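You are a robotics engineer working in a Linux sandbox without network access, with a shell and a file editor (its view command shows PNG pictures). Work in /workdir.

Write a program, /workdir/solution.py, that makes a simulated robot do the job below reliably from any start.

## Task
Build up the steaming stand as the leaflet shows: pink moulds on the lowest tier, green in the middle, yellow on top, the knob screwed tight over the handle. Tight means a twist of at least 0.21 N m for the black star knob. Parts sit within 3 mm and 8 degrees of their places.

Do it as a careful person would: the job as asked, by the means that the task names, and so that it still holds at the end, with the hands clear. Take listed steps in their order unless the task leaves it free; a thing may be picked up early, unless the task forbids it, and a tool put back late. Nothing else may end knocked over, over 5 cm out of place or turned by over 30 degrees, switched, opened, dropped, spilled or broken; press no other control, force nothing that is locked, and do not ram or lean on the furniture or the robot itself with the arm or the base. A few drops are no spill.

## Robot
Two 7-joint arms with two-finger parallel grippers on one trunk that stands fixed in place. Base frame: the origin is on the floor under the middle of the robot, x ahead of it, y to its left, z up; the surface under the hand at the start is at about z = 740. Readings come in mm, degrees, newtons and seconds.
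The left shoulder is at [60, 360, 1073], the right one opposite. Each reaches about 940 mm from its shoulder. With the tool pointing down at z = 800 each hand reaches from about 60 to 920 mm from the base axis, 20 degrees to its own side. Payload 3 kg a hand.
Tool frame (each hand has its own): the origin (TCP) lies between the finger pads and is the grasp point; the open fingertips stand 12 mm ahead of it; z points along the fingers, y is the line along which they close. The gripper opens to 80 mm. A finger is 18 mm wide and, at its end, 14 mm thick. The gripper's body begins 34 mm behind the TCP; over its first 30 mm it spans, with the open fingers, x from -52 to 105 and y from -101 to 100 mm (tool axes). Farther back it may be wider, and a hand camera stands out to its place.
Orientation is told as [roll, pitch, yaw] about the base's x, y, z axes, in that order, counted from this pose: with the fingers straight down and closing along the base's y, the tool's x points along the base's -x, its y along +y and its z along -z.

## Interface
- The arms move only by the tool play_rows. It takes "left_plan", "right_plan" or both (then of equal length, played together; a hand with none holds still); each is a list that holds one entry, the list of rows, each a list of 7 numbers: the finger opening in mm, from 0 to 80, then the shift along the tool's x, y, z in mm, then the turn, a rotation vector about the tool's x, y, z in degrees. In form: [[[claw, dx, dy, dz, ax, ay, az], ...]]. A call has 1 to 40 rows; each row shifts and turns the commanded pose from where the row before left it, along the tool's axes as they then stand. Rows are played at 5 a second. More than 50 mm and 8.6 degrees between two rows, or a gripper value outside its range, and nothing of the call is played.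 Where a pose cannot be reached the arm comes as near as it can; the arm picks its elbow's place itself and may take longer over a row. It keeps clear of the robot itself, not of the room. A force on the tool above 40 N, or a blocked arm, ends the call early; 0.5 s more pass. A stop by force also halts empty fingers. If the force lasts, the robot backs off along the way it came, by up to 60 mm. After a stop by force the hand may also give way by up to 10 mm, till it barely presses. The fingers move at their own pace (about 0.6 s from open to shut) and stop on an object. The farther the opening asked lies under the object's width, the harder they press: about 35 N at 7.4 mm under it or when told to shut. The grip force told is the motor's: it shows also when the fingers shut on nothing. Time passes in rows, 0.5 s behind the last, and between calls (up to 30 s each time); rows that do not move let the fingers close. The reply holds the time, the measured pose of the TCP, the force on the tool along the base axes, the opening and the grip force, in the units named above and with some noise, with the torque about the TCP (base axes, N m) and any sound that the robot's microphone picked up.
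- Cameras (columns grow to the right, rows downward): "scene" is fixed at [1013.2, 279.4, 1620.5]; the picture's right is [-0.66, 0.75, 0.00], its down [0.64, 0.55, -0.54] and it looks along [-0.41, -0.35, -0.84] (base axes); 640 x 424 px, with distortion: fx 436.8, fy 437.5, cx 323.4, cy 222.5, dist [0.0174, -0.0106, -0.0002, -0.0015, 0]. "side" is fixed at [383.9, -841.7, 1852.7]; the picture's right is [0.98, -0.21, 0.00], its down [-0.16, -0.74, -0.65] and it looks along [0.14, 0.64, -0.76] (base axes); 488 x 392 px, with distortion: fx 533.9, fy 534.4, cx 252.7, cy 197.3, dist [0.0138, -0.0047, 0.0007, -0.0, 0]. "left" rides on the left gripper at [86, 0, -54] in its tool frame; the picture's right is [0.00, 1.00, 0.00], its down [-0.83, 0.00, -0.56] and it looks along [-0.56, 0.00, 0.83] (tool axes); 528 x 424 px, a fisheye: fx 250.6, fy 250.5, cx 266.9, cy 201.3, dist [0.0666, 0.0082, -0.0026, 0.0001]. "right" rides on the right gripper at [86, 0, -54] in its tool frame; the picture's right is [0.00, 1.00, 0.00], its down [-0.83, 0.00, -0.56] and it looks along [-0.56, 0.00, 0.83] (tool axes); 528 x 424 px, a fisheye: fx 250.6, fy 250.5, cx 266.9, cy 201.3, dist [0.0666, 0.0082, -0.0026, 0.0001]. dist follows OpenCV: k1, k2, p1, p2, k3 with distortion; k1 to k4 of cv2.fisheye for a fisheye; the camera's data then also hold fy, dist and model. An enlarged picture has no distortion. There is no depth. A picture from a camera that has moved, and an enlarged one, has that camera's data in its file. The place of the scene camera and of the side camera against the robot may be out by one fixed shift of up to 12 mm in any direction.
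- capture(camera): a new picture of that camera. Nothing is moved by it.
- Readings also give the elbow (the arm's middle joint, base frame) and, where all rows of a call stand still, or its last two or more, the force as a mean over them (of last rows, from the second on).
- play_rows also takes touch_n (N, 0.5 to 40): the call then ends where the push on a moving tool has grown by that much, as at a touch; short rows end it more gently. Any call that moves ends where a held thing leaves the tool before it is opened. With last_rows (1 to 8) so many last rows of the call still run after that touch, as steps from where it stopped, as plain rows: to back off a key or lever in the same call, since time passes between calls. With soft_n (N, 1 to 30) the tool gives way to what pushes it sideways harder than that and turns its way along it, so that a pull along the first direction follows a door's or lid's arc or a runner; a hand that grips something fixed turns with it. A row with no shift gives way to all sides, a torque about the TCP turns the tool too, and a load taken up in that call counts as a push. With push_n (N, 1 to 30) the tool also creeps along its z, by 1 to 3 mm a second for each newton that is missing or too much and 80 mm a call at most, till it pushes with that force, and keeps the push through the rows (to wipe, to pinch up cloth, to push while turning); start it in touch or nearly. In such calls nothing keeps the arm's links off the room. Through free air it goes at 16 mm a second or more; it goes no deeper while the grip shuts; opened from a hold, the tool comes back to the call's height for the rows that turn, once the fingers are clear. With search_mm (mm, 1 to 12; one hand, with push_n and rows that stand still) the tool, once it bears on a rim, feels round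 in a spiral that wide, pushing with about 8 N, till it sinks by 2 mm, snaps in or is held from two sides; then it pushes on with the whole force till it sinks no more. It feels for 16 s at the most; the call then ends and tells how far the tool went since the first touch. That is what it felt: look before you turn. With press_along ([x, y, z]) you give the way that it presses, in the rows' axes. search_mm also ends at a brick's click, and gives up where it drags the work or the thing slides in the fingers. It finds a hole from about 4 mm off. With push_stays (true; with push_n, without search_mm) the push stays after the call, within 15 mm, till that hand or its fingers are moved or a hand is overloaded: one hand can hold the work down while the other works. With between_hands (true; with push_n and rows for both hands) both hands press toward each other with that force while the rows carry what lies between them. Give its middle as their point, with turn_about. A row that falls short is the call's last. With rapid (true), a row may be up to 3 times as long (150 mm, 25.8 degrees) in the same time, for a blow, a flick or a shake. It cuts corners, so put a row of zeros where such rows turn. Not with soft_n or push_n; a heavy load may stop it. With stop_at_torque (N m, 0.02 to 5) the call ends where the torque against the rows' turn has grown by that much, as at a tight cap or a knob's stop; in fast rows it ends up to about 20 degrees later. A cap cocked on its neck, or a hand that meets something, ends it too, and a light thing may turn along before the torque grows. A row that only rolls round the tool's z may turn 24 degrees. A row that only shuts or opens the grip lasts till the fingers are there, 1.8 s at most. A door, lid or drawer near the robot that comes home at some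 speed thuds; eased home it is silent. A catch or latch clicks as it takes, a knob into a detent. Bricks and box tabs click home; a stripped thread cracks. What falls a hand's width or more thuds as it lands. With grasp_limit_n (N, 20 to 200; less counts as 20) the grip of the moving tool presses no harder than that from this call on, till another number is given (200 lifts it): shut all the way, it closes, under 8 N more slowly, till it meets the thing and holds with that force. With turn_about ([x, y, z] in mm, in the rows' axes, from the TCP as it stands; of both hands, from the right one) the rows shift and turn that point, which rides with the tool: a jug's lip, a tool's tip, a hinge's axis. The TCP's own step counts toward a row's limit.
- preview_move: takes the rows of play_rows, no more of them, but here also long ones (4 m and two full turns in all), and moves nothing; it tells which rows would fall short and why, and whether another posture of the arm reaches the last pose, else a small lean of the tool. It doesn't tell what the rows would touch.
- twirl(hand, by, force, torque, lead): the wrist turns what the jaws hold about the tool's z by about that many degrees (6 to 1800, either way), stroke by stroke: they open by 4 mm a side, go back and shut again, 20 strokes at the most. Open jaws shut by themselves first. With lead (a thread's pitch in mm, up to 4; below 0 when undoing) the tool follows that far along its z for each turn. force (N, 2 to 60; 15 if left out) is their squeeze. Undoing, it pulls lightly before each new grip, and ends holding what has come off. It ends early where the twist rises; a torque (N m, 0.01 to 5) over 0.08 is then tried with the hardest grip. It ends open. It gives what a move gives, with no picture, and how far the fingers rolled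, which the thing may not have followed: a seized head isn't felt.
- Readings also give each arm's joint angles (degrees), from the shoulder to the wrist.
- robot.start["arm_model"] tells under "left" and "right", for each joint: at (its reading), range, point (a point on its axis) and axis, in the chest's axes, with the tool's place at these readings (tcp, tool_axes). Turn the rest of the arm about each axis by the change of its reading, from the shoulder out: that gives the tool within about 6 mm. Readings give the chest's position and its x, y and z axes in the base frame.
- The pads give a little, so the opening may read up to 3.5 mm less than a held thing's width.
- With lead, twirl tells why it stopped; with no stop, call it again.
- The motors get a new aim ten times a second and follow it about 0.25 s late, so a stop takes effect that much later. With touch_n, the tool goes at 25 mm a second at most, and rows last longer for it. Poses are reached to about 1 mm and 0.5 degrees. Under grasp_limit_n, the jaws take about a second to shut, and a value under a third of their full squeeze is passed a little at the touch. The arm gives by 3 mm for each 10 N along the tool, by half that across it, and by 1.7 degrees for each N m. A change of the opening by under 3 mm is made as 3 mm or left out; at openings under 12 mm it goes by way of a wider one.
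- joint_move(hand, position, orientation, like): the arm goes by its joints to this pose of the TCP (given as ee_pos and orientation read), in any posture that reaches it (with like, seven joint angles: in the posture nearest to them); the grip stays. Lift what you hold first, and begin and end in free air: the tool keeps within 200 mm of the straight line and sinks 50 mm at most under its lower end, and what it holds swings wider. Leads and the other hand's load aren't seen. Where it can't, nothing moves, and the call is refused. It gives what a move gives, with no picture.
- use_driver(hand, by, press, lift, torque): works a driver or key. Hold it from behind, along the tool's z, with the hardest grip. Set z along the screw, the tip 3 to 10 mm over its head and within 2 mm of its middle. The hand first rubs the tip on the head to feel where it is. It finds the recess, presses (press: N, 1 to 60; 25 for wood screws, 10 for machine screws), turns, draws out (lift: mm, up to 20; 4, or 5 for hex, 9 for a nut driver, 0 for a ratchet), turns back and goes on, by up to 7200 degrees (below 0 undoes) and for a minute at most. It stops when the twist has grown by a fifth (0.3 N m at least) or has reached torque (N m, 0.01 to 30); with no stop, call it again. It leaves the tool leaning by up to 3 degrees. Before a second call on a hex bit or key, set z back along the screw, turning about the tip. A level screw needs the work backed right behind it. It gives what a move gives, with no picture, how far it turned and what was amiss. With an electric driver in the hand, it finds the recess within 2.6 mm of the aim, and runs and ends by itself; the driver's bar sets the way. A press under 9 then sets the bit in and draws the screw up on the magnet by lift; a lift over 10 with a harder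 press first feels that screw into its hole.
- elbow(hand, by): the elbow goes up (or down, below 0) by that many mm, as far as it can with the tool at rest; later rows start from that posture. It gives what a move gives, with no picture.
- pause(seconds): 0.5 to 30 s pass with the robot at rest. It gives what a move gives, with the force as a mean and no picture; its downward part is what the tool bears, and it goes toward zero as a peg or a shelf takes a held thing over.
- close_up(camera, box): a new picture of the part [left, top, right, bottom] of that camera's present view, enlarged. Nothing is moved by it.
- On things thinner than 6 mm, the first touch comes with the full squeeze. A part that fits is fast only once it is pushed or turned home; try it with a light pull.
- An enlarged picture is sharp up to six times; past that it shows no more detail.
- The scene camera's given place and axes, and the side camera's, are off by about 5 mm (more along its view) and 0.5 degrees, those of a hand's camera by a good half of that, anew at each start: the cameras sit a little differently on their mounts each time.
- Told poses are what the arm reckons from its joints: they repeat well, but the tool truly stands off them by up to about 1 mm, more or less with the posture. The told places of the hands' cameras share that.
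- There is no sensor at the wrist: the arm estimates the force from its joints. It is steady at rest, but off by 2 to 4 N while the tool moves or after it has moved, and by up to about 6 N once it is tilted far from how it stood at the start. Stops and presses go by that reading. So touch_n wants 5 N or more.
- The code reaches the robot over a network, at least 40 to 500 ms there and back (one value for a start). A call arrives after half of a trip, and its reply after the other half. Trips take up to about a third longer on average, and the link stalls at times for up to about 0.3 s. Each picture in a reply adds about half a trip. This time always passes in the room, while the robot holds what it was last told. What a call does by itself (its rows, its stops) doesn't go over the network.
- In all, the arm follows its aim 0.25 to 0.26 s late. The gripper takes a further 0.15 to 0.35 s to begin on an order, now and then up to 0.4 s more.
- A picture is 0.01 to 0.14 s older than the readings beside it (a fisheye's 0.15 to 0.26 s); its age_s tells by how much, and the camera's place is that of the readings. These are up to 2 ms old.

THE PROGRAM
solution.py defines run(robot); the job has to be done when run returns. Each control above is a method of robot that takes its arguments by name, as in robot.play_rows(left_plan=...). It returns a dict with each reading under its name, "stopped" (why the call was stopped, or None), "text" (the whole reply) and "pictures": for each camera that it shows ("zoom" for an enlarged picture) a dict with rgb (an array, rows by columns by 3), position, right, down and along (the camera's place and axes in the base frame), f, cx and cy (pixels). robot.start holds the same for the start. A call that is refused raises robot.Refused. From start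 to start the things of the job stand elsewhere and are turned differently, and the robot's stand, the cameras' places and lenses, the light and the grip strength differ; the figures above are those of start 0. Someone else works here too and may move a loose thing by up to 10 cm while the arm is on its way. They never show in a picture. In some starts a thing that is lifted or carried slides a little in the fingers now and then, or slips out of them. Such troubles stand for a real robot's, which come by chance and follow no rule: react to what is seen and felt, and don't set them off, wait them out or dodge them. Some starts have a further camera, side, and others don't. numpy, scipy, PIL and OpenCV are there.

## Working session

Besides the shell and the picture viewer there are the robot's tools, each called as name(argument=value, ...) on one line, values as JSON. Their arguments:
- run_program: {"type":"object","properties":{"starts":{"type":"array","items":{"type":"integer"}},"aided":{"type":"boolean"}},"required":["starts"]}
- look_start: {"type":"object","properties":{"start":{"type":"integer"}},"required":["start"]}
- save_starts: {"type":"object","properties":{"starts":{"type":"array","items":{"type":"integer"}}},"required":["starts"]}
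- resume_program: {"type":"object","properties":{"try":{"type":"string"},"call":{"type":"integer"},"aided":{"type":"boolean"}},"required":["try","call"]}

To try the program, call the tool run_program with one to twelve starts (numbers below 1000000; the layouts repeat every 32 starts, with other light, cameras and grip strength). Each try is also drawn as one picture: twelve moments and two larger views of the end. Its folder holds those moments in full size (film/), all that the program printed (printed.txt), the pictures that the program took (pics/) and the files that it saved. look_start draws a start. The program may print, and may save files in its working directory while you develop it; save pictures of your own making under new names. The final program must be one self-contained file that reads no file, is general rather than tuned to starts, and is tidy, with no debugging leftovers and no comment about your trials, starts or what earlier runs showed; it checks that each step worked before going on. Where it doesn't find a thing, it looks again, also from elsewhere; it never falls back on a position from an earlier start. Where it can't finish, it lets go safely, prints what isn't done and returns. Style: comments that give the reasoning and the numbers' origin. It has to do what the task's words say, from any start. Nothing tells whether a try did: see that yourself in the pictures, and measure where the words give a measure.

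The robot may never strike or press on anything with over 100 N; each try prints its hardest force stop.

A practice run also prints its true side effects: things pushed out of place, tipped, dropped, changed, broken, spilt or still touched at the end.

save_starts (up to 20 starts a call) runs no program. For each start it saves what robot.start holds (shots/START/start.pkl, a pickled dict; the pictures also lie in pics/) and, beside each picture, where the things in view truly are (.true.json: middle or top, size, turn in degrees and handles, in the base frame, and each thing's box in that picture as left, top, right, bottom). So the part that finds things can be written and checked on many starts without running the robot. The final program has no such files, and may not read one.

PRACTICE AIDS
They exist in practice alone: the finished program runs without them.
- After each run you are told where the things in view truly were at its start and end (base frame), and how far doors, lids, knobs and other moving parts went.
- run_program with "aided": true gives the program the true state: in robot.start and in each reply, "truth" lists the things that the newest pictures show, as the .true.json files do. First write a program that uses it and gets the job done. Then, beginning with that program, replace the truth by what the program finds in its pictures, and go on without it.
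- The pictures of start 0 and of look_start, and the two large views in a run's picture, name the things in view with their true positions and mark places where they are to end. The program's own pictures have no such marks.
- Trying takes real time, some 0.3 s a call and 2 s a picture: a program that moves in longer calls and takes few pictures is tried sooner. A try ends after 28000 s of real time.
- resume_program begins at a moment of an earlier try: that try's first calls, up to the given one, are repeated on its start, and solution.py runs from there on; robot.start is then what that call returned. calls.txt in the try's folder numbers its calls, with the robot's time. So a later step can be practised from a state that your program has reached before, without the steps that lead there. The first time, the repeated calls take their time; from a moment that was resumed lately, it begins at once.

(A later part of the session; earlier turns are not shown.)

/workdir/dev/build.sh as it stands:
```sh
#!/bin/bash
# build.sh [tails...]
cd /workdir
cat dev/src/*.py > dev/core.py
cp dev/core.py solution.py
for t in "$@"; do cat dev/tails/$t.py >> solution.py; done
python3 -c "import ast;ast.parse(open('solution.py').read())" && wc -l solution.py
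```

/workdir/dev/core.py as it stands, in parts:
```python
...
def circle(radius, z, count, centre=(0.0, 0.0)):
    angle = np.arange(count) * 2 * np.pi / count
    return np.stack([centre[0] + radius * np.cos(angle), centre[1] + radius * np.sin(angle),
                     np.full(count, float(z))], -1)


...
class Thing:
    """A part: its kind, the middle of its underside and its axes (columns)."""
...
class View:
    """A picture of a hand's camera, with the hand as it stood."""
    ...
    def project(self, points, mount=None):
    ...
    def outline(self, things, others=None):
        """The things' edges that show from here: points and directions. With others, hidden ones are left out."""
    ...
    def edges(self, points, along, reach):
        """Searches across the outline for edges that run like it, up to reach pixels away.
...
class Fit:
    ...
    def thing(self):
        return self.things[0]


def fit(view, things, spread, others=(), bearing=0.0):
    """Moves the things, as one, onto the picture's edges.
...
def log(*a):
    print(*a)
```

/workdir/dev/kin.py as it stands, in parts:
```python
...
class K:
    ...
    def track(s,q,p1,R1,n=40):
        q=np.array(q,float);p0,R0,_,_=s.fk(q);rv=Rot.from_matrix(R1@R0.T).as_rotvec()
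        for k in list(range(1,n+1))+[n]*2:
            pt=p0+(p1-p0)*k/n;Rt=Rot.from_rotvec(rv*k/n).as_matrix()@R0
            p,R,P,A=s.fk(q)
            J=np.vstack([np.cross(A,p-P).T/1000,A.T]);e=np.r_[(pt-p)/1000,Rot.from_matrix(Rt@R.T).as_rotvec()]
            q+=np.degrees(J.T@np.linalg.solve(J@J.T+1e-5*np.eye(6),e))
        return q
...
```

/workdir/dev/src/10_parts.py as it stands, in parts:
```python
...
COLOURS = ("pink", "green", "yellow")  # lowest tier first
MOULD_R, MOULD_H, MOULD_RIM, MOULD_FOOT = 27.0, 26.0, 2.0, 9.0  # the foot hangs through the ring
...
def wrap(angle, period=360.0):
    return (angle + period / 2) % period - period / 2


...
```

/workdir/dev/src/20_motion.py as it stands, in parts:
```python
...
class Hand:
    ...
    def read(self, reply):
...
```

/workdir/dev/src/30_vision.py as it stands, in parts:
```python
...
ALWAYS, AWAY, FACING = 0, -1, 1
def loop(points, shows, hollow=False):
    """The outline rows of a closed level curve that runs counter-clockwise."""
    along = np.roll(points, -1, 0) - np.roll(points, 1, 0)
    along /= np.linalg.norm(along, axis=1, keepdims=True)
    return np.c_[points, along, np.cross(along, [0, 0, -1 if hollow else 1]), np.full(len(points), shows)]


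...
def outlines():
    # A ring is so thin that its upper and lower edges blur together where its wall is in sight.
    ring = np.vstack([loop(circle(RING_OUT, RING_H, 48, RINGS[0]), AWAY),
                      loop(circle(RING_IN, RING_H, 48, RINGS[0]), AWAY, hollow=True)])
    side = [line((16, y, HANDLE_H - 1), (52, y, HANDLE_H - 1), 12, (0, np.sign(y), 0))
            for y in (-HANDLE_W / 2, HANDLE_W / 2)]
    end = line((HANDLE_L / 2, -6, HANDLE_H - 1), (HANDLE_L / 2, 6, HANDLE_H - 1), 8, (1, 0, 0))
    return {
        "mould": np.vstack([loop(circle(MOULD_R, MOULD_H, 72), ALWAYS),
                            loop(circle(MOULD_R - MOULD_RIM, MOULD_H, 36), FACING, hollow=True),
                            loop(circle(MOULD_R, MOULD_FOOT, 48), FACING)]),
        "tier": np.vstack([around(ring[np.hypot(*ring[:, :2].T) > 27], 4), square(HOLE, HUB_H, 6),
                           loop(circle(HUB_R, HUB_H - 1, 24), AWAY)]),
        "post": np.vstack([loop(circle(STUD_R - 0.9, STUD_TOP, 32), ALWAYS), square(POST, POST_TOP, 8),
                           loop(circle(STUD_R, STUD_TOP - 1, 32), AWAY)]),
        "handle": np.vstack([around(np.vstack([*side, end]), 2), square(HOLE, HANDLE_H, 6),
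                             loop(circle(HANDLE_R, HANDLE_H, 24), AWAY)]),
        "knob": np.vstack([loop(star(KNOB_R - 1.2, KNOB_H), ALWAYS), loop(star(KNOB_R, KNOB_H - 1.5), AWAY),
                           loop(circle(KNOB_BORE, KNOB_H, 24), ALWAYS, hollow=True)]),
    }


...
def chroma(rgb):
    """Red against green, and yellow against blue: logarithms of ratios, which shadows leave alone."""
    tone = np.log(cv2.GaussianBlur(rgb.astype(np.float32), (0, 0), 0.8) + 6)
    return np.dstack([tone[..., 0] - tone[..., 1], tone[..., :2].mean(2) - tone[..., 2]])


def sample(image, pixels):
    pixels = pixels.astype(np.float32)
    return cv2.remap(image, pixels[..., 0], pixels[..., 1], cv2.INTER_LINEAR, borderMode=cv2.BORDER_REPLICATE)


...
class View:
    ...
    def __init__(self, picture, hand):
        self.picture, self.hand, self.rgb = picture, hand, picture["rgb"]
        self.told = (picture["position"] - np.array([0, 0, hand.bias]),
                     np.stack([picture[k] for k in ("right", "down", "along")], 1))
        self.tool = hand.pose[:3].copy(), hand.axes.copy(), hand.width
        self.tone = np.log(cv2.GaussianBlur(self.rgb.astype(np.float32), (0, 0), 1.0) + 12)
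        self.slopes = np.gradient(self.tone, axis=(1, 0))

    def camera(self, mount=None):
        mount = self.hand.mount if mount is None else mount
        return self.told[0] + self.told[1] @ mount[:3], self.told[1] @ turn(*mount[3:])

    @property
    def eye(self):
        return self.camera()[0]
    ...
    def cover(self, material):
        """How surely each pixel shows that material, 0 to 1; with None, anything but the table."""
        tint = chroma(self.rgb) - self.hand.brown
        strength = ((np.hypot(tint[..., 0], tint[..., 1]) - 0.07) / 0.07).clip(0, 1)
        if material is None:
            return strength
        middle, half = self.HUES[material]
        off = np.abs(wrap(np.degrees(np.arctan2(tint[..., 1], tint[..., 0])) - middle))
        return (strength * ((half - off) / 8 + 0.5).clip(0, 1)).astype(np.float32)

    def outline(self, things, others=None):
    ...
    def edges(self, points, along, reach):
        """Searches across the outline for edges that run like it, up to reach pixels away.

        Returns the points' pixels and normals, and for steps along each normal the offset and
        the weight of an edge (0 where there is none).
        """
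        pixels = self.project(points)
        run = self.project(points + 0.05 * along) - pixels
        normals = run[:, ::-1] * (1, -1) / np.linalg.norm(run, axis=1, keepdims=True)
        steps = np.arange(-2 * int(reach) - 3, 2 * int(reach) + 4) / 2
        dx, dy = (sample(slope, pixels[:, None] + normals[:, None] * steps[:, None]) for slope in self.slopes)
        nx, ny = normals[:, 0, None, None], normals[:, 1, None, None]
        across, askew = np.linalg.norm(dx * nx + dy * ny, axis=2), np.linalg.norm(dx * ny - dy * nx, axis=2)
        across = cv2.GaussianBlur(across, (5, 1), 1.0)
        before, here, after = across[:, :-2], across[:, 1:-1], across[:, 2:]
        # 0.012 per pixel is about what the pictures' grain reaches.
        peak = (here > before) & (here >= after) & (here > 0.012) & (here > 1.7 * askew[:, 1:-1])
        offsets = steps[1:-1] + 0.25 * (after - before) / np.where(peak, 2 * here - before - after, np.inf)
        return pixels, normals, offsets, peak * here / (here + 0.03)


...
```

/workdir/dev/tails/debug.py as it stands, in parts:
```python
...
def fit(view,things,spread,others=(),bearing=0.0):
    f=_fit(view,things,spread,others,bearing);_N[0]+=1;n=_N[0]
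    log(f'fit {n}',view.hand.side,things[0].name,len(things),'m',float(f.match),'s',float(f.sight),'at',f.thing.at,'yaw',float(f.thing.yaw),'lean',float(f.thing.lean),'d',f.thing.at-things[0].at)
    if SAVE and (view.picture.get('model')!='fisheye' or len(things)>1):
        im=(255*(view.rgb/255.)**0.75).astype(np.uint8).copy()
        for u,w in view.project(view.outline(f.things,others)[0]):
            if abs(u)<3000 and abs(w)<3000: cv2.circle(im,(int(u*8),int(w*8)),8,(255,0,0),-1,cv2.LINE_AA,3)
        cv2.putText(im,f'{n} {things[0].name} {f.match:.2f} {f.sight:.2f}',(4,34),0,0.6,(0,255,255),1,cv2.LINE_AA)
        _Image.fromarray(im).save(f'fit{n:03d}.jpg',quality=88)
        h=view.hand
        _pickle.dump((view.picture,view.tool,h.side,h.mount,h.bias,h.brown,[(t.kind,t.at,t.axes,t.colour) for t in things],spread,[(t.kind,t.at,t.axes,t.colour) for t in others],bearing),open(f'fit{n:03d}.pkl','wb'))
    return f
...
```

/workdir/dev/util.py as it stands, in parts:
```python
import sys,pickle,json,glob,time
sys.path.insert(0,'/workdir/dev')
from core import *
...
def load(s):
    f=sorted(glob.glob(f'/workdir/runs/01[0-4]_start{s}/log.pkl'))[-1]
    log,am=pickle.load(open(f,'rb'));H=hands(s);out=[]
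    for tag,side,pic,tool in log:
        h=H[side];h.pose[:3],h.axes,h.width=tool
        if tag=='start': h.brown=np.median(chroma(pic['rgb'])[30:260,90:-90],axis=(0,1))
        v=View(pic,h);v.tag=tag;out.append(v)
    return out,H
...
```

View /workdir/view/a.png

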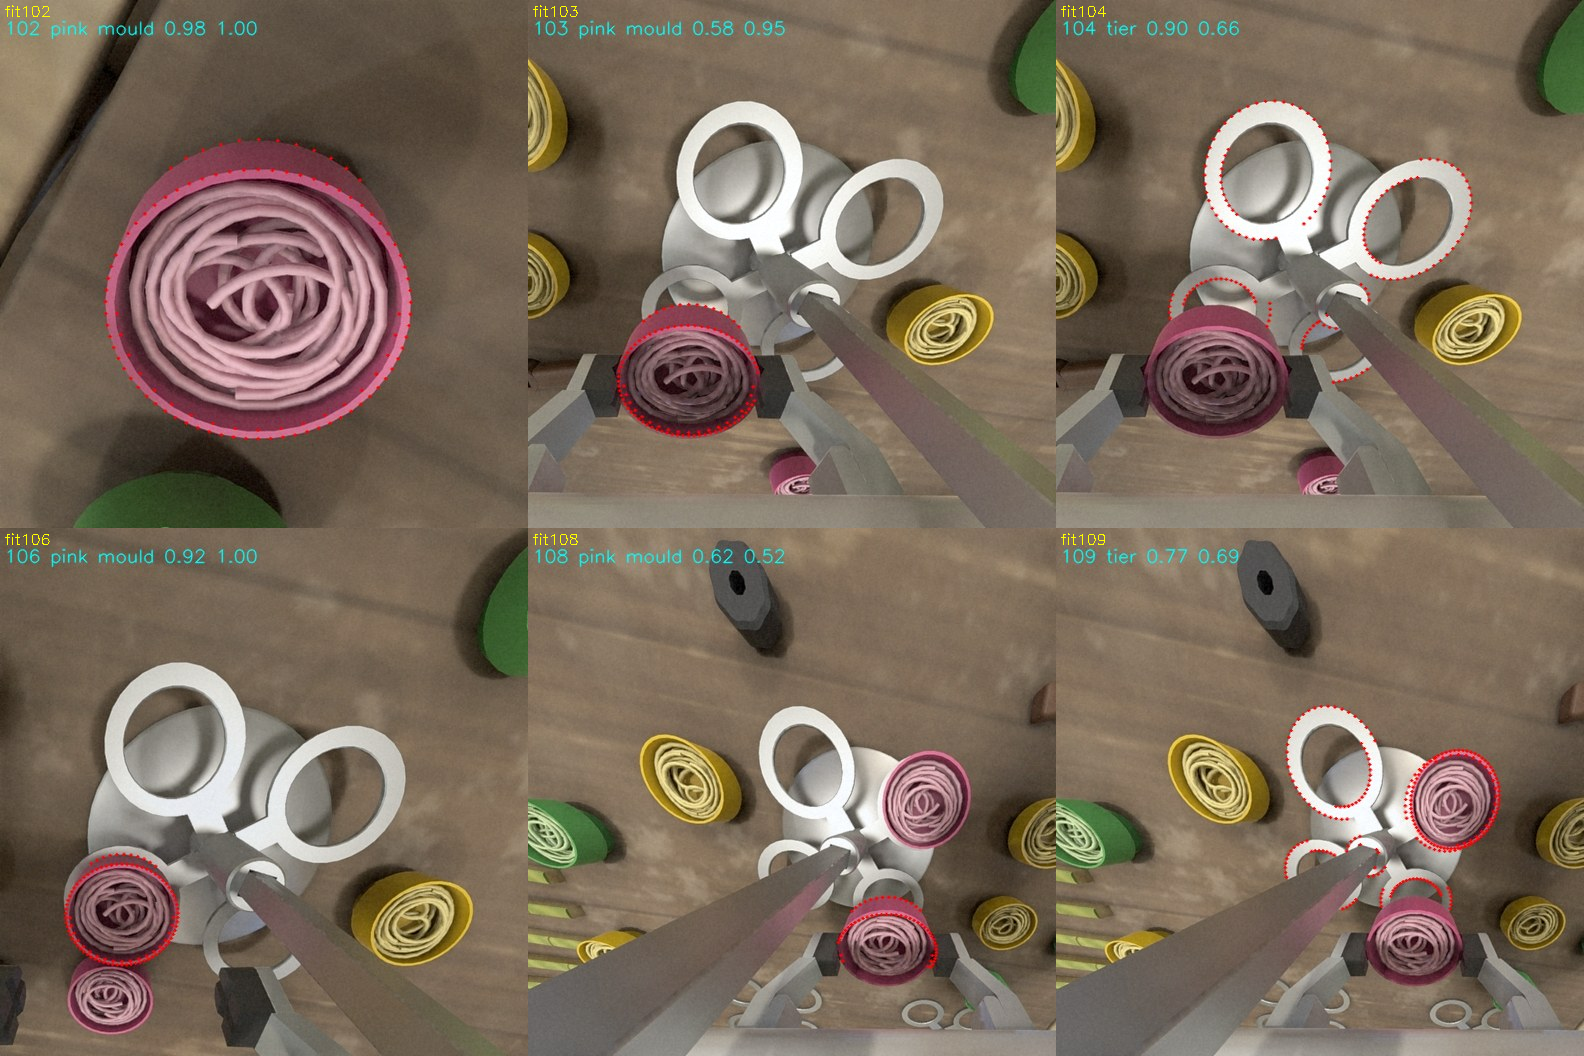

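View /workdir/runs/012_start1/film.png

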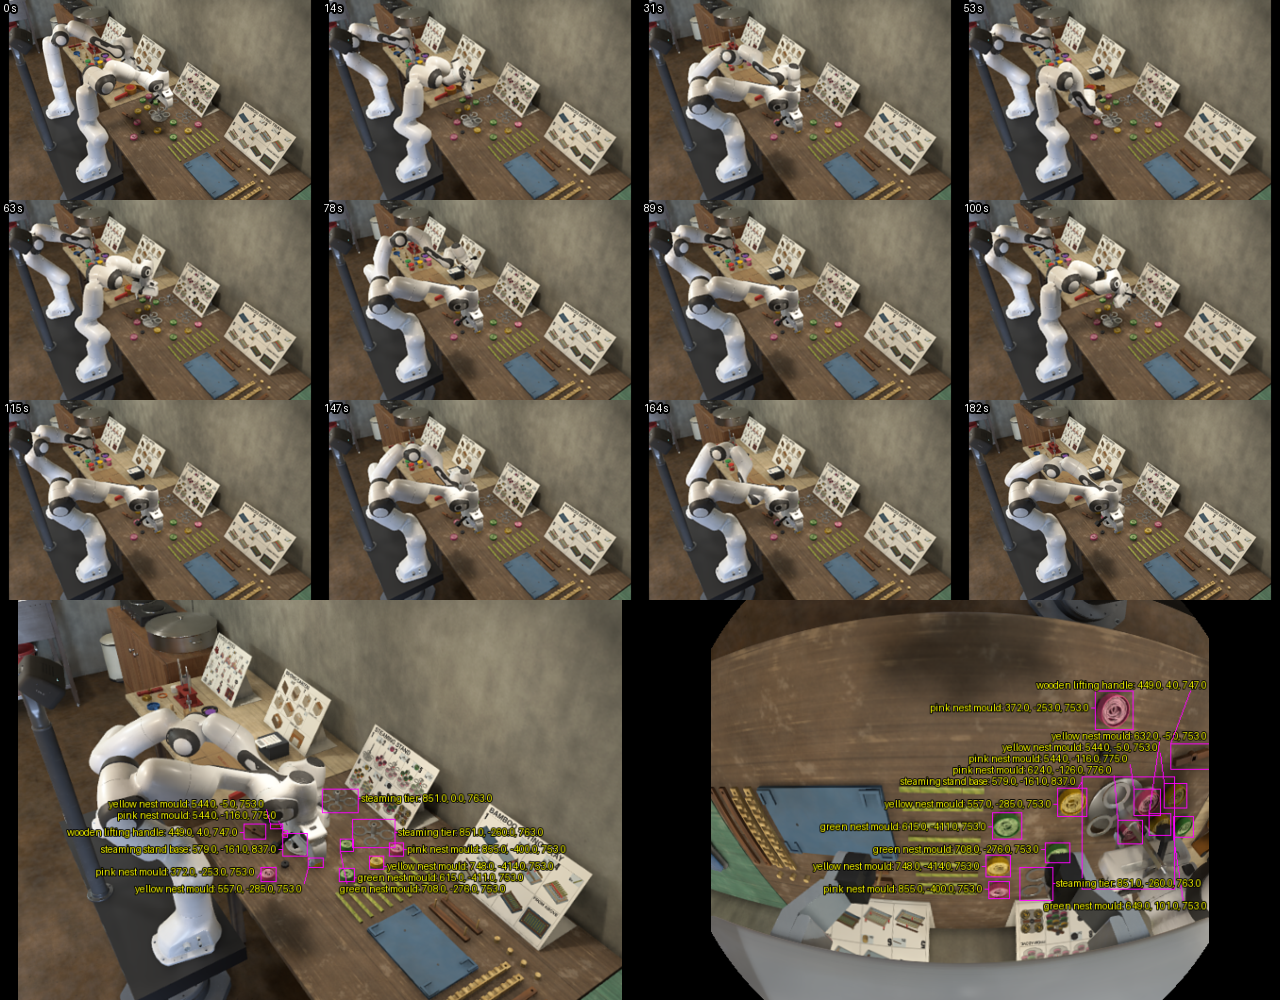

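```bash
cd /workdir; cat dev/util.py; cat > dev/replay.py <<'EOF'
import sys,pickle,numpy as np,cv2
sys.path.insert(0,'/workdir/dev')
from core import *
import core
np.set_printoptions(suppress=True,precision=2,linewidth=170)
class H: pass
def replay(path):
    pic,tool,side,mount,bias,brown,things,spread,others,bearing=pickle.load(open(path,'rb'))
    h=H();h.side=side;h.mount=mount;h.bias=bias;h.brown=brown;h.pose=np.r_[tool[0],0,0];h.axes=tool[1];h.width=tool[2]
    v=View(pic,h)
    return v,[Thing(*t) for t in things],spread,[Thing(*t) for t in others],bearing
def over(v,things,others=None,scale=2,box=None,text='',pts=None):
    im=(255*(v.rgb/255.)**0.6).astype(np.uint8)
    im=cv2.resize(im,None,fx=scale,fy=scale,interpolation=cv2.INTER_CUBIC)
    P=v.outline(things,others)[0] if pts is None else pts
    for u,w in (v.project(P)+0.5)*scale-0.5:
        if abs(u)<5000 and abs(w)<5000: cv2.circle(im,(int(u*8),int(w*8)),10,(0,255,255),-1,cv2.LINE_AA,3)
    if box is not None:
        l,t,r,b=[int(x*scale) for x in box];im=im[t:b,l:r].copy()
    cv2.putText(im,text,(4,18),0,0.55,(255,255,0),1,cv2.LINE_AA)
    return im
def save(ims,path='/workdir/view/a.png',cols=3):
    from PIL import Image
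    h=max(i.shape[0] for i in ims);w=max(i.shape[1] for i in ims)
    rows=(len(ims)+cols-1)//cols
    out=np.zeros((rows*h,min(cols,len(ims))*w,3),np.uint8)
    for k,i in enumerate(ims): out[k//cols*h:k//cols*h+i.shape[0],k%cols*w:k%cols*w+i.shape[1]]=i
    Image.fromarray(out).save(path)
EOF
cat > /tmp/a.py <<'EOF'
import sys;sys.path.insert(0,'/workdir/dev')
from replay import *
ims=[]
for n,box in ((103,(60,270,270,470)),(108,(260,320,470,520))):
    v,t,s,o,b=replay(f'/workdir/runs/012_start1/fit{n}.pkl')
    ims.append(over(v,t,None,2.5,box,'guess'))
    for sp in (s,(10,1,12,1,25,3)):
        f=fit(v,t,sp,o,b);print(n,sp,f.match,f.thing.at-t[0].at,f.thing.lean)
        ims.append(over(v,f.things,None,2.5,box,f'{f.match:.2f}'))
save(ims)
EOF
python3 /tmp/a.py
```

```text
import sys,pickle,json,glob,time
sys.path.insert(0,'/workdir/dev')
from core import *
from PIL import Image
np.set_printoptions(suppress=True,precision=2,linewidth=170)
class FR: pass
def truth_world(T):
    out=[]
    for t in T:
        n=t['name'];at=np.r_[t['centre'][:2],TABLE]
        if 'mould' in n: out.append(Thing('mould',at,colour=n.split()[0]))
        elif 'tier' in n: out.append(Thing('tier',at,turn(z=t['yaw'])))
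        elif 'base' in n: out+=[Thing('post',at,turn(z=t['yaw'])),Thing('tier',at+[0,0,LOWEST_TIER],turn(z=t['yaw']))]
        elif 'handle' in n: out.append(Thing('handle',at,turn(z=t['yaw'])))
    return out
def truth(s): return truth_world(json.load(open(f'/workdir/shots/{s}/truth.json')))
def hands(s):
    r=FR();r.start=pickle.load(open(f'/workdir/shots/{s%32}/start.pkl','rb'))
    return {h:Hand(r,h) for h in ('left','right')}
def load(s):
    f=sorted(glob.glob(f'/workdir/runs/01[0-4]_start{s}/log.pkl'))[-1]
    log,am=pickle.load(open(f,'rb'));H=hands(s);out=[]
    for tag,side,pic,tool in log:
        h=H[side];h.pose[:3],h.axes,h.width=tool
        if tag=='start': h.brown=np.median(chroma(pic['rgb'])[30:260,90:-90],axis=(0,1))
        v=View(pic,h);v.tag=tag;out.append(v)
    return out,H
def draw(v,P,s=2,col=(255,0,0),im=None,gamma=0.75):
    if im is None:
        im=cv2.resize(v.rgb,None,fx=s,fy=s,interpolation=cv2.INTER_CUBIC);im=(255*(im/255.)**gamma).astype(np.uint8)
    if len(P):
      for u,w in v.project(np.array(P)):
        if abs(u)<3000 and abs(w)<3000: cv2.circle(im,(int(((u+.5)*s-.5)*8),int(((w+.5)*s-.5)*8)),8,col,-1,cv2.LINE_AA,3)
    return im
def mont(ims,cols,out='/workdir/view/a.png'):
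    h=max(i.shape[0] for i in ims);w=max(i.shape[1] for i in ims);L=[]
    for i in ims:
        if i.ndim==2: i=np.dstack([i]*3)
        c=np.zeros((h,w,3),np.uint8);c[:i.shape[0],:i.shape[1]]=i;L.append(c)
    while len(L)%cols: L.append(L[0]*0)
    Image.fromarray(np.vstack([np.hstack(L[k:k+cols]) for k in range(0,len(L),cols)])).save(out)
def label(im,t,y=14):
    cv2.putText(im,t,(4,y),0,0.5,(255,255,0),1,cv2.LINE_AA);return im
103 (3, 0.7, 3, 1, 4, 3) 0.58 [-2.06 -0.96 -3.15] 1.1149885904770949
103 (10, 1, 12, 1, 25, 3) 0.8809523809523809 [-2.26 -0.53 -9.53] 7.075485104203802
108 (3, 0.7, 3, 1, 4, 3) 0.6181818181818182 [-1.03 -0.91 -0.98] 3.1922089263337026
108 (10, 1, 12, 1, 25, 3) 0.8 [ 0.83 -0.45 -9.36] 7.5225278637692625
```

View /workdir/view/a.png

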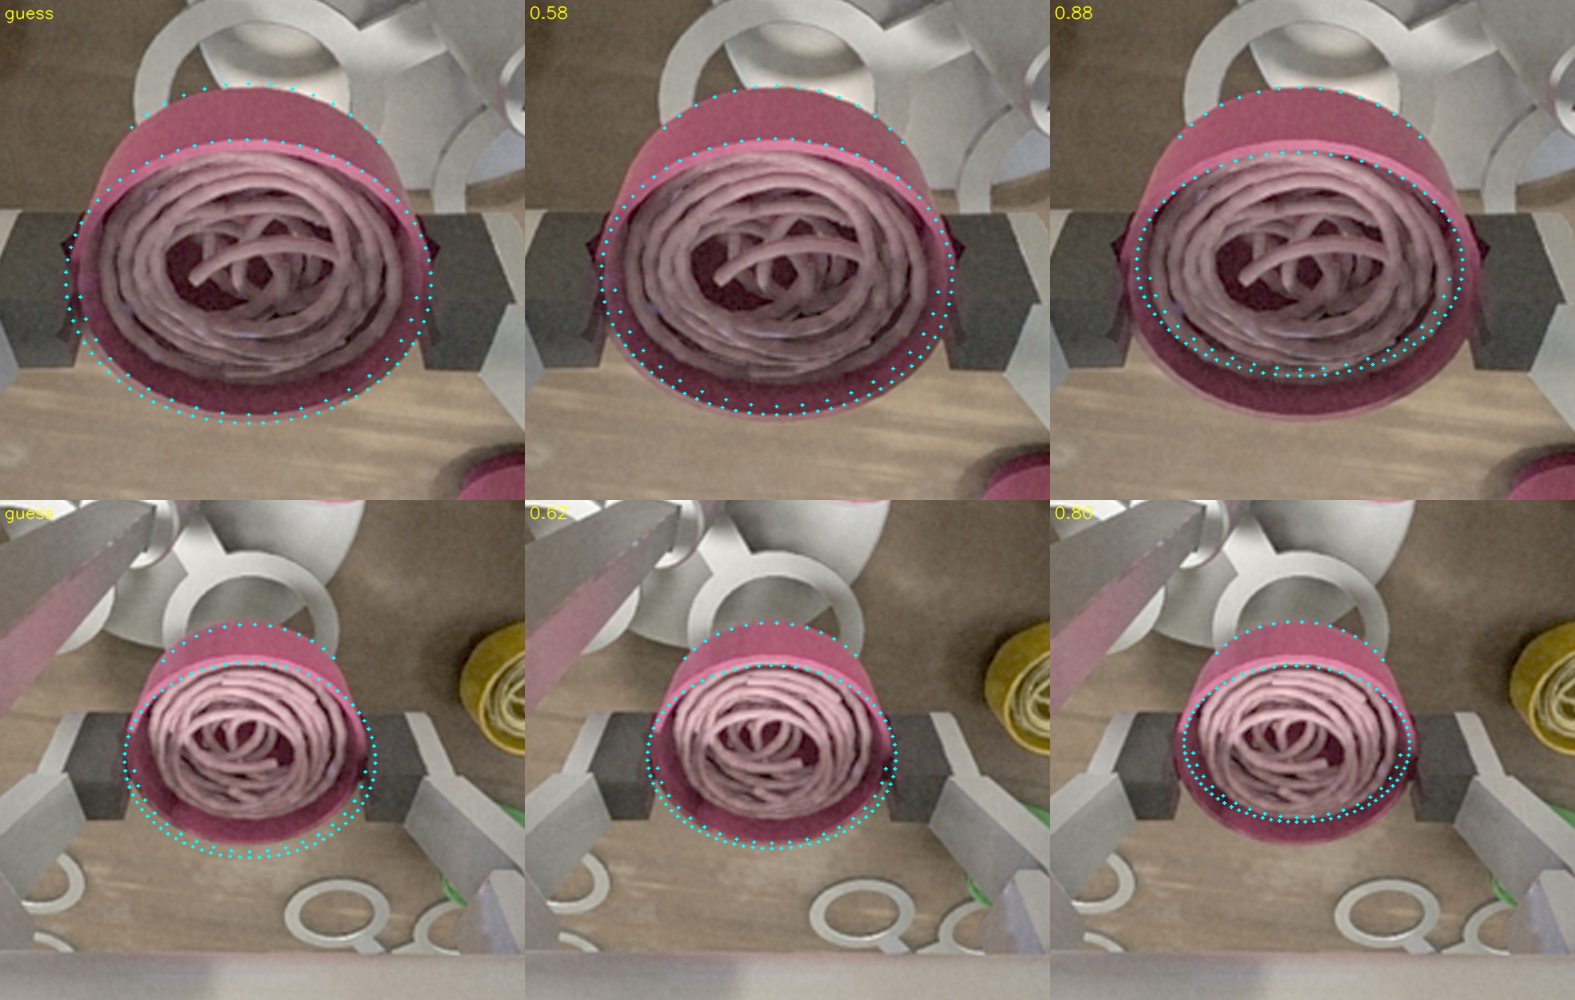

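```bash
cd /workdir; python3 - <<'EOF'
import re
p='dev/src/30_vision.py';s=open(p).read()
s=s.replace('''        "mould": np.vstack([loop(circle(MOULD_R, MOULD_H, 72), ALWAYS),
                            loop(circle(MOULD_R - MOULD_RIM, MOULD_H, 36), FACING, hollow=True),
                            loop(circle(MOULD_R, MOULD_FOOT, 48), FACING)]),
''','''        "mould": np.vstack([loop(circle(MOULD_R, MOULD_H, 72), AWAY), loop(circle(MOULD_R, MOULD_FOOT, 72), FACING)]),
''')
s=s.replace('''        self.slopes = np.gradient(self.tone, axis=(1, 0))
''','''        self.slopes = np.gradient(self.tone, axis=(1, 0))
        tint = chroma(self.rgb) - hand.brown
        self.strength = ((np.hypot(tint[..., 0], tint[..., 1]) - 0.07) / 0.07).clip(0, 1)
        self.hue = np.degrees(np.arctan2(tint[..., 1], tint[..., 0]))
        # The noodles' coils look like a mould's rim, so edges inside a mould's colour do not count.
        brush = cv2.getStructuringElement(cv2.MORPH_ELLIPSE, (5, 5))
        self.noodles = np.max([cv2.erode(cv2.dilate(self.cover(c), brush), brush, iterations=3) for c in COLOURS], 0)
''')
s=s.replace('''        tint = chroma(self.rgb) - self.hand.brown
        strength = ((np.hypot(tint[..., 0], tint[..., 1]) - 0.07) / 0.07).clip(0, 1)
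        if material is None:
            return strength
        middle, half = self.HUES[material]
        off = np.abs(wrap(np.degrees(np.arctan2(tint[..., 1], tint[..., 0])) - middle))
        return (strength * ((half - off) / 8 + 0.5).clip(0, 1)).astype(np.float32)
''','''        if material is None:
            return self.strength
        middle, half = self.HUES[material]
        return (self.strength * ((half - np.abs(wrap(self.hue - middle))) / 8 + 0.5).clip(0, 1)).astype(np.float32)
''')
s=s.replace('''        dx, dy = (sample(slope, pixels[:, None] + normals[:, None] * steps[:, None]) for slope in self.slopes)
''','''        track = pixels[:, None] + normals[:, None] * steps[:, None]
        dx, dy = (sample(slope, track) for slope in self.slopes)
''')
s=s.replace('''        offsets = steps[1:-1]''','''        peak &= sample(self.noodles, track[:, 1:-1]) < 0.5
        offsets = steps[1:-1]''')
open(p,'w').write(s)
EOF
dev/build.sh debug t1
cat > /tmp/a.py <<'EOF'
import sys;sys.path.insert(0,'/workdir/dev')
from replay import *
ims=[]
for n,box in ((103,(60,270,270,470)),(108,(260,320,470,520))):
    v,t,s,o,b=replay(f'/workdir/runs/012_start1/fit{n}.pkl')
    rgb=v.rgb;v.rgb=(rgb*(1-0.7*v.noodles[...,None])).astype(np.uint8)
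    ims.append(over(v,t,None,2.5,box,'guess'));v.rgb=rgb
    for sp in (s,(10,1,12,1,25,3)):
        f=fit(v,t,sp,o,b);print(n,sp,f.match,f.thing.at-t[0].at,f.thing.lean)
        ims.append(over(v,f.things,None,2.5,box,f'{f.match:.2f}'))
save(ims)
for n in (102,106,107,109):
    v,t,s,o,b=replay(f'/workdir/runs/012_start1/fit{n}.pkl')
    f=fit(v,t,s,o,b);print(n,f.match,f.thing.at,f.thing.lean)
EOF
python3 /tmp/a.py
```

```text
1155 solution.py
103 (3, 0.7, 3, 1, 4, 3) 0.7391304347826086 [-0.13 -0.12 -0.35] 1.3482646967855223
103 (10, 1, 12, 1, 25, 3) 0.7297297297297297 [ 0.3  -0.01 -0.02] 2.2066156179620044
108 (3, 0.7, 3, 1, 4, 3) 0.5714285714285714 [-0.03 -0.55 -3.12] 2.0674219150495583
108 (10, 1, 12, 1, 25, 3) 0.696969696969697 [-0.25 -0.59 -3.28] 3.0409373827780795
102 1.0 [723.16 124.15 740.  ] 1.2074182697257333e-06
106 0.703125 [ 542.27 -116.2   761.56] 1.8559430879306482
107 0.8125 [ 471.98 -120.83  740.  ] 8.537736462515939e-07
109 0.7557603686635944 [ 578.29 -161.01  768.  ] 2.831646840510158e-06
```

View /workdir/view/a.png

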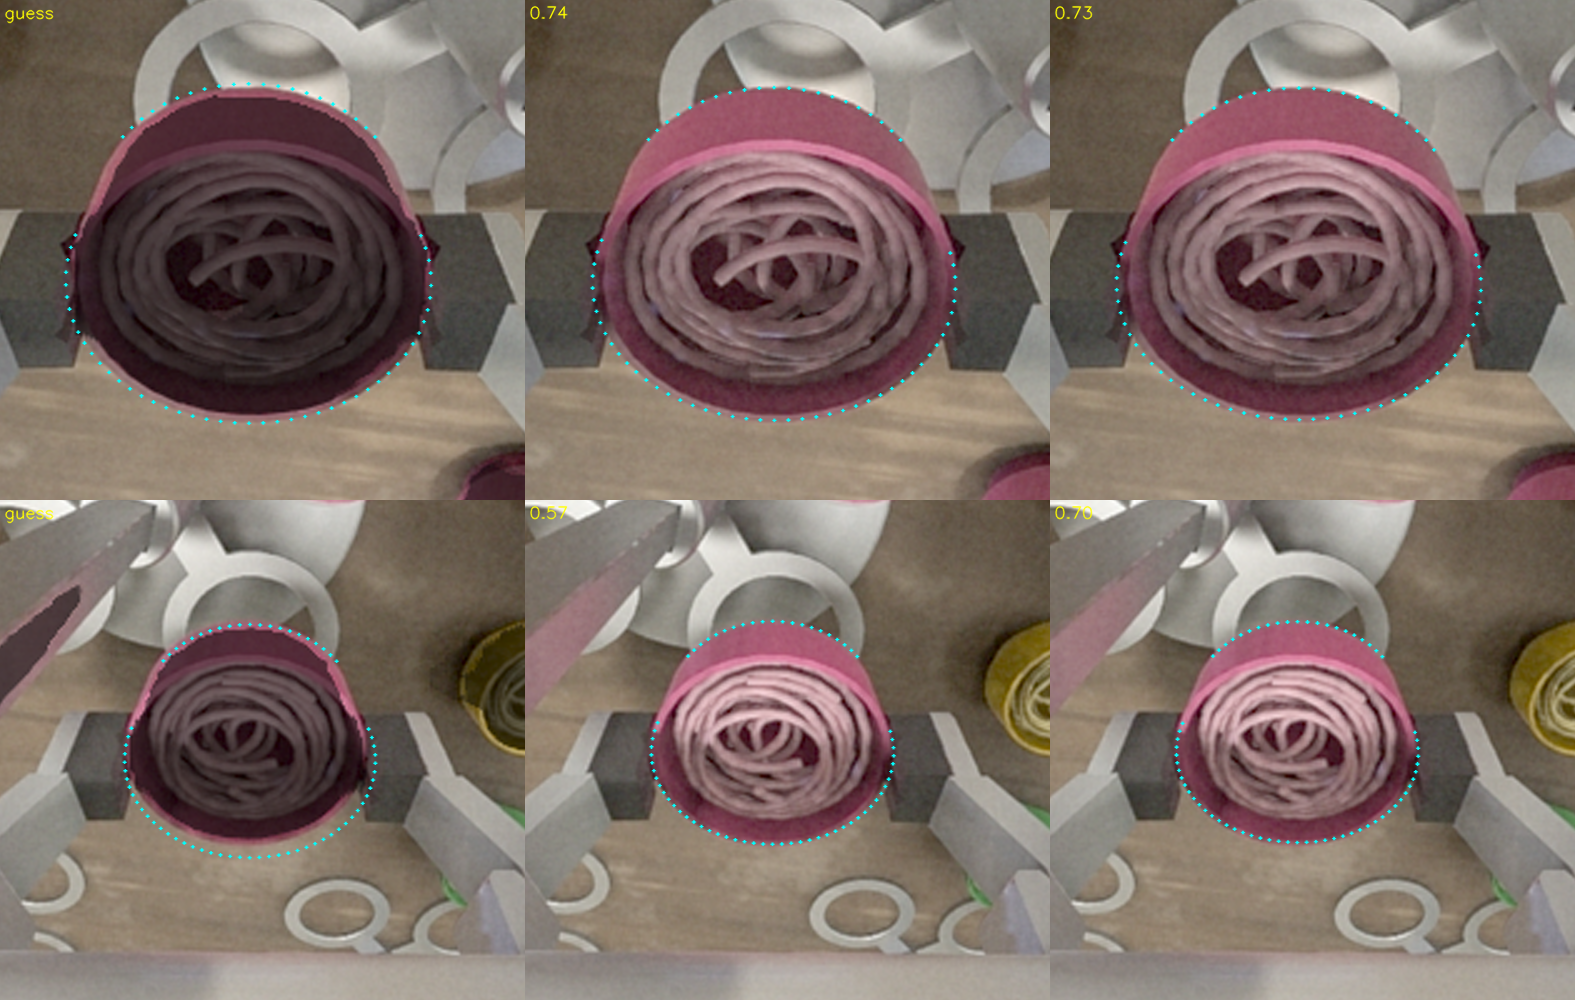

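```bash
cd /workdir; cat > /tmp/a.py <<'EOF'
import sys;sys.path.insert(0,'/workdir/dev')
from replay import *
from util import load,truth
mounts=pickle.load(open('/workdir/dev/mounts.pkl','rb'))
print(list(mounts.items())[:2])
def boost(v,k):
    t=np.log(cv2.GaussianBlur(v.rgb.astype(np.float32),(0,0),1.0)+12)
    m=t.mean(2,keepdims=True)
    v.tone=m+k*(t-m);v.slopes=np.gradient(v.tone,axis=(1,0))
for k in (1,2,3):
    out=[]
    for n in (102,103,106,107,108,109,104,5,9):
        v,t,s,o,b=replay(f'/workdir/runs/012_start1/fit{n:03d}.pkl');boost(v,k)
        if n in(103,108): s=(10,1,12,1,25,3)
        f=fit(v,t,s,o,b);out.append(f'{n}:{f.match:.2f} {f.thing.at-t[0].at} {f.thing.lean:.1f}')
    print(k,' | '.join(out))
EOF
python3 /tmp/a.py; sed -n 1,40p dev/t_det.py
```

```text
[((1, 'left'), array([ 0.02,  2.24,  3.07,  0.22, -0.12, -0.16])), ((1, 'right'), array([ 1.38,  0.98,  1.13,  0.13,  0.11, -0.02]))]
1 102:1.00 [-0.48 -0.55 -0.  ] 0.0 | 103:0.73 [ 0.3  -0.01 -0.02] 2.2 | 106:0.70 [-1.   -0.36 -0.44] 1.9 | 107:0.81 [-0.75  0.55 -0.  ] 0.0 | 108:0.70 [-0.25 -0.59 -3.28] 3.0 | 109:0.76 [0.1  0.05 0.  ] 0.0 | 104:0.90 [-1.75 -2.64  0.  ] 0.0 | 5:0.88 [ 0.22 -0.15  4.46] 0.3 | 9:0.97 [ 0.44 -0.12  1.61] 0.1
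2 102:1.00 [-0.48 -0.55 -0.  ] 0.0 | 103:0.43 [0.24 0.17 0.42] 1.7 | 106:0.77 [-0.95 -0.36 -0.33] 1.8 | 107:0.84 [-0.82  0.54 -0.  ] 0.0 | 108:0.72 [-0.29 -0.71 -3.39] 3.3 | 109:0.76 [0.08 0.06 0.  ] 0.0 | 104:0.91 [-1.75 -2.64  0.  ] 0.0 | 5:0.89 [ 0.22 -0.16  4.5 ] 0.3 | 9:0.97 [ 0.44 -0.12  1.65] 0.1
3 102:1.00 [-0.49 -0.56 -0.  ] 0.0 | 103:0.80 [0.21 0.05 0.7 ] 1.3 | 106:0.79 [-1.04 -0.39 -0.26] 1.8 | 107:1.00 [-0.88  0.54 -0.  ] 0.0 | 108:0.69 [-0.49 -0.75 -3.49] 3.9 | 109:0.78 [0.07 0.07 0.  ] 0.0 | 104:0.91 [-1.75 -2.65  0.  ] 0.0 | 5:0.88 [ 0.22 -0.16  4.56] 0.3 | 9:0.97 [ 0.44 -0.12  1.71] 0.1
from util import *
S=[int(a) for a in sys.argv[1:]] or [1,2,3,4,5,7,10,14,16,18,20,23,25]
rows=[]
for s in S:
    V,H=load(s);W=truth(s);st=[t for t in W if t.kind=='post' or t.at[2]>745]
    for k,v in enumerate(V):
        if v.tag=='cal': continue
        for kind,col in [('mould',c) for c in COLOURS]+[('tier',''),('handle',''),('knob','')]:
            t0=time.time()
            for f in spot(v,kind,col,st):
                c=[t for t in W if t.kind==kind and t.colour==col and t.at[2]<745]
                d=min([np.linalg.norm(t.at-f.thing.at) for t in c]) if c else -1
                rows.append((s,k,kind,col,d,f.match,f.sight,f.tint,*f.thing.at[:2],f.thing.yaw,time.time()-t0))
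pickle.dump(rows,open('dev/det.pkl','wb'))
for kind in ('mould','tier','handle'):
    R=np.array([r[4:8]+r[-1:] for r in rows if r[2]==kind])
    g=R[R[:,0]<7];b=R[R[:,0]>=7]
    print(kind,len(g),len(b),'t',R[:,-1].mean());print(' good pct',np.percentile(g[:,:4],[0,5,25,50,95],axis=0).T.tolist().__repr__()[:0]);print(np.percentile(g[:,:4],[0,5,25,50,95],axis=0).T)
    if len(b): print(' bad',b[np.argsort(-b[:,1])[:8],:4])
for s in S:
    print(s,[(round(r[8]),round(r[9]),round(r[5],2),round(r[7],1)) for r in rows if r[2]=='knob' and r[0]==s and r[5]>0.35].__repr__().replace('np.float64','').replace('np.float32',''))
```

```bash
cd /workdir; cat > /tmp/a.py <<'EOF'
import sys;sys.path.insert(0,'/workdir/dev')
from replay import *
def boost(v,k,it):
    t=np.log(cv2.GaussianBlur(v.rgb.astype(np.float32),(0,0),1.0)+12)
    m=t.mean(2,keepdims=True)
    v.tone=m+k*(t-m);v.slopes=np.gradient(v.tone,axis=(1,0))
    brush = cv2.getStructuringElement(cv2.MORPH_ELLIPSE, (5, 5))
    v.noodles = np.max([cv2.erode(cv2.dilate(v.cover(c), brush), brush, iterations=it) for c in COLOURS], 0)
for k in (1,2,3):
  for it in (3,4,5):
    out=[]
    for n in (103,106,107,108,109):
        v,t,s,o,b=replay(f'/workdir/runs/012_start1/fit{n:03d}.pkl');boost(v,k,it)
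        if n in(103,108): s=(10,1,12,1,25,3)
        f=fit(v,t,s,o,b);out.append(f'{n}:{f.match:.2f} {f.thing.at-t[0].at} {f.thing.lean:.1f}')
    print(k,it,' | '.join(out))
EOF
python3 /tmp/a.py
```

```text
1 3 103:0.73 [ 0.3  -0.01 -0.02] 2.2 | 106:0.70 [-1.   -0.36 -0.44] 1.9 | 107:0.81 [-0.75  0.55 -0.  ] 0.0 | 108:0.70 [-0.25 -0.59 -3.28] 3.0 | 109:0.76 [0.1  0.05 0.  ] 0.0
1 4 103:0.44 [0.67 0.04 0.14] 3.1 | 106:0.69 [-0.9  -0.38 -0.38] 1.8 | 107:0.81 [-0.75  0.55 -0.  ] 0.0 | 108:0.80 [ 0.74 -0.71 -4.34] 1.6 | 109:0.76 [0.1  0.05 0.  ] 0.0
1 5 103:0.52 [ 0.79 -0.19 -0.13] 3.7 | 106:0.69 [-0.74 -0.63 -0.46] 0.7 | 107:0.81 [-0.75  0.55 -0.  ] 0.0 | 108:0.80 [ 1.13 -0.71 -4.7 ] 0.9 | 109:0.76 [0.1  0.05 0.  ] 0.0
2 3 103:0.43 [0.24 0.17 0.42] 1.7 | 106:0.77 [-0.95 -0.36 -0.33] 1.8 | 107:0.84 [-0.82  0.54 -0.  ] 0.0 | 108:0.72 [-0.29 -0.71 -3.39] 3.3 | 109:0.76 [0.08 0.06 0.  ] 0.0
2 4 103:0.74 [-0.16 -0.16 -0.06] 1.2 | 106:0.78 [-0.97 -0.34 -0.36] 1.8 | 107:0.84 [-0.82  0.54 -0.  ] 0.0 | 108:0.89 [ 0.07 -0.64 -2.99] 2.0 | 109:0.76 [0.08 0.06 0.  ] 0.0
2 5 103:0.72 [-0.17 -0.17 -0.09] 1.2 | 106:0.81 [-1.03 -0.35 -0.44] 1.9 | 107:0.84 [-0.82  0.54 -0.  ] 0.0 | 108:0.84 [ 1.12 -0.67 -4.63] 0.8 | 109:0.76 [0.08 0.06 0.  ] 0.0
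3 3 103:0.80 [0.21 0.05 0.7 ] 1.3 | 106:0.79 [-1.04 -0.39 -0.26] 1.8 | 107:1.00 [-0.88  0.54 -0.  ] 0.0 | 108:0.69 [-0.49 -0.75 -3.49] 3.9 | 109:0.78 [0.07 0.07 0.  ] 0.0
3 4 103:0.76 [0.21 0.03 0.92] 1.1 | 106:0.79 [-0.92 -0.4  -0.2 ] 1.7 | 107:1.00 [-0.88  0.54 -0.  ] 0.0 | 108:0.83 [-0.2  -0.75 -3.73] 3.4 | 109:0.78 [0.07 0.07 0.  ] 0.0
3 5 103:0.62 [ 0.02 -0.14 -0.41] 2.1 | 106:0.83 [-0.99 -0.41 -0.3 ] 1.6 | 107:1.00 [-0.88  0.54 -0.  ] 0.0 | 108:0.90 [ 0.8  -0.63 -4.3 ] 1.2 | 109:0.78 [0.07 0.07 0.  ] 0.0
```

```bash
cd /workdir; cat > /tmp/a.py <<'EOF'
import sys;sys.path.insert(0,'/workdir/dev')
from replay import *
ims=[]
for n,box in ((103,(75,290,250,450)),(108,(300,350,430,470))):
    v,t,s,o,b=replay(f'/workdir/runs/012_start1/fit{n}.pkl')
    S=4.4 if n==103 else 5.9
    f=fit(v,t,(10,1,12,1,25,3),o,b)
    im=over(v,f.things,None,S)
    P,A=v.outline(f.things,())
    px,nr,off,w=v.edges(P,A,7)
    for i,j in zip(*np.nonzero(w)):
        u=(px[i]+nr[i]*off[i,j]+0.5)*S-0.5
        cv2.circle(im,(int(u[0]),int(u[1])),2,(255,int(255*w[i,j]*1.3),0),-1)
    l,tt,r,bb=[int(x*S) for x in box];ims.append(im[tt:bb,l:r])
save(ims)
EOF
python3 /tmp/a.py
```

```text
(no output)
```

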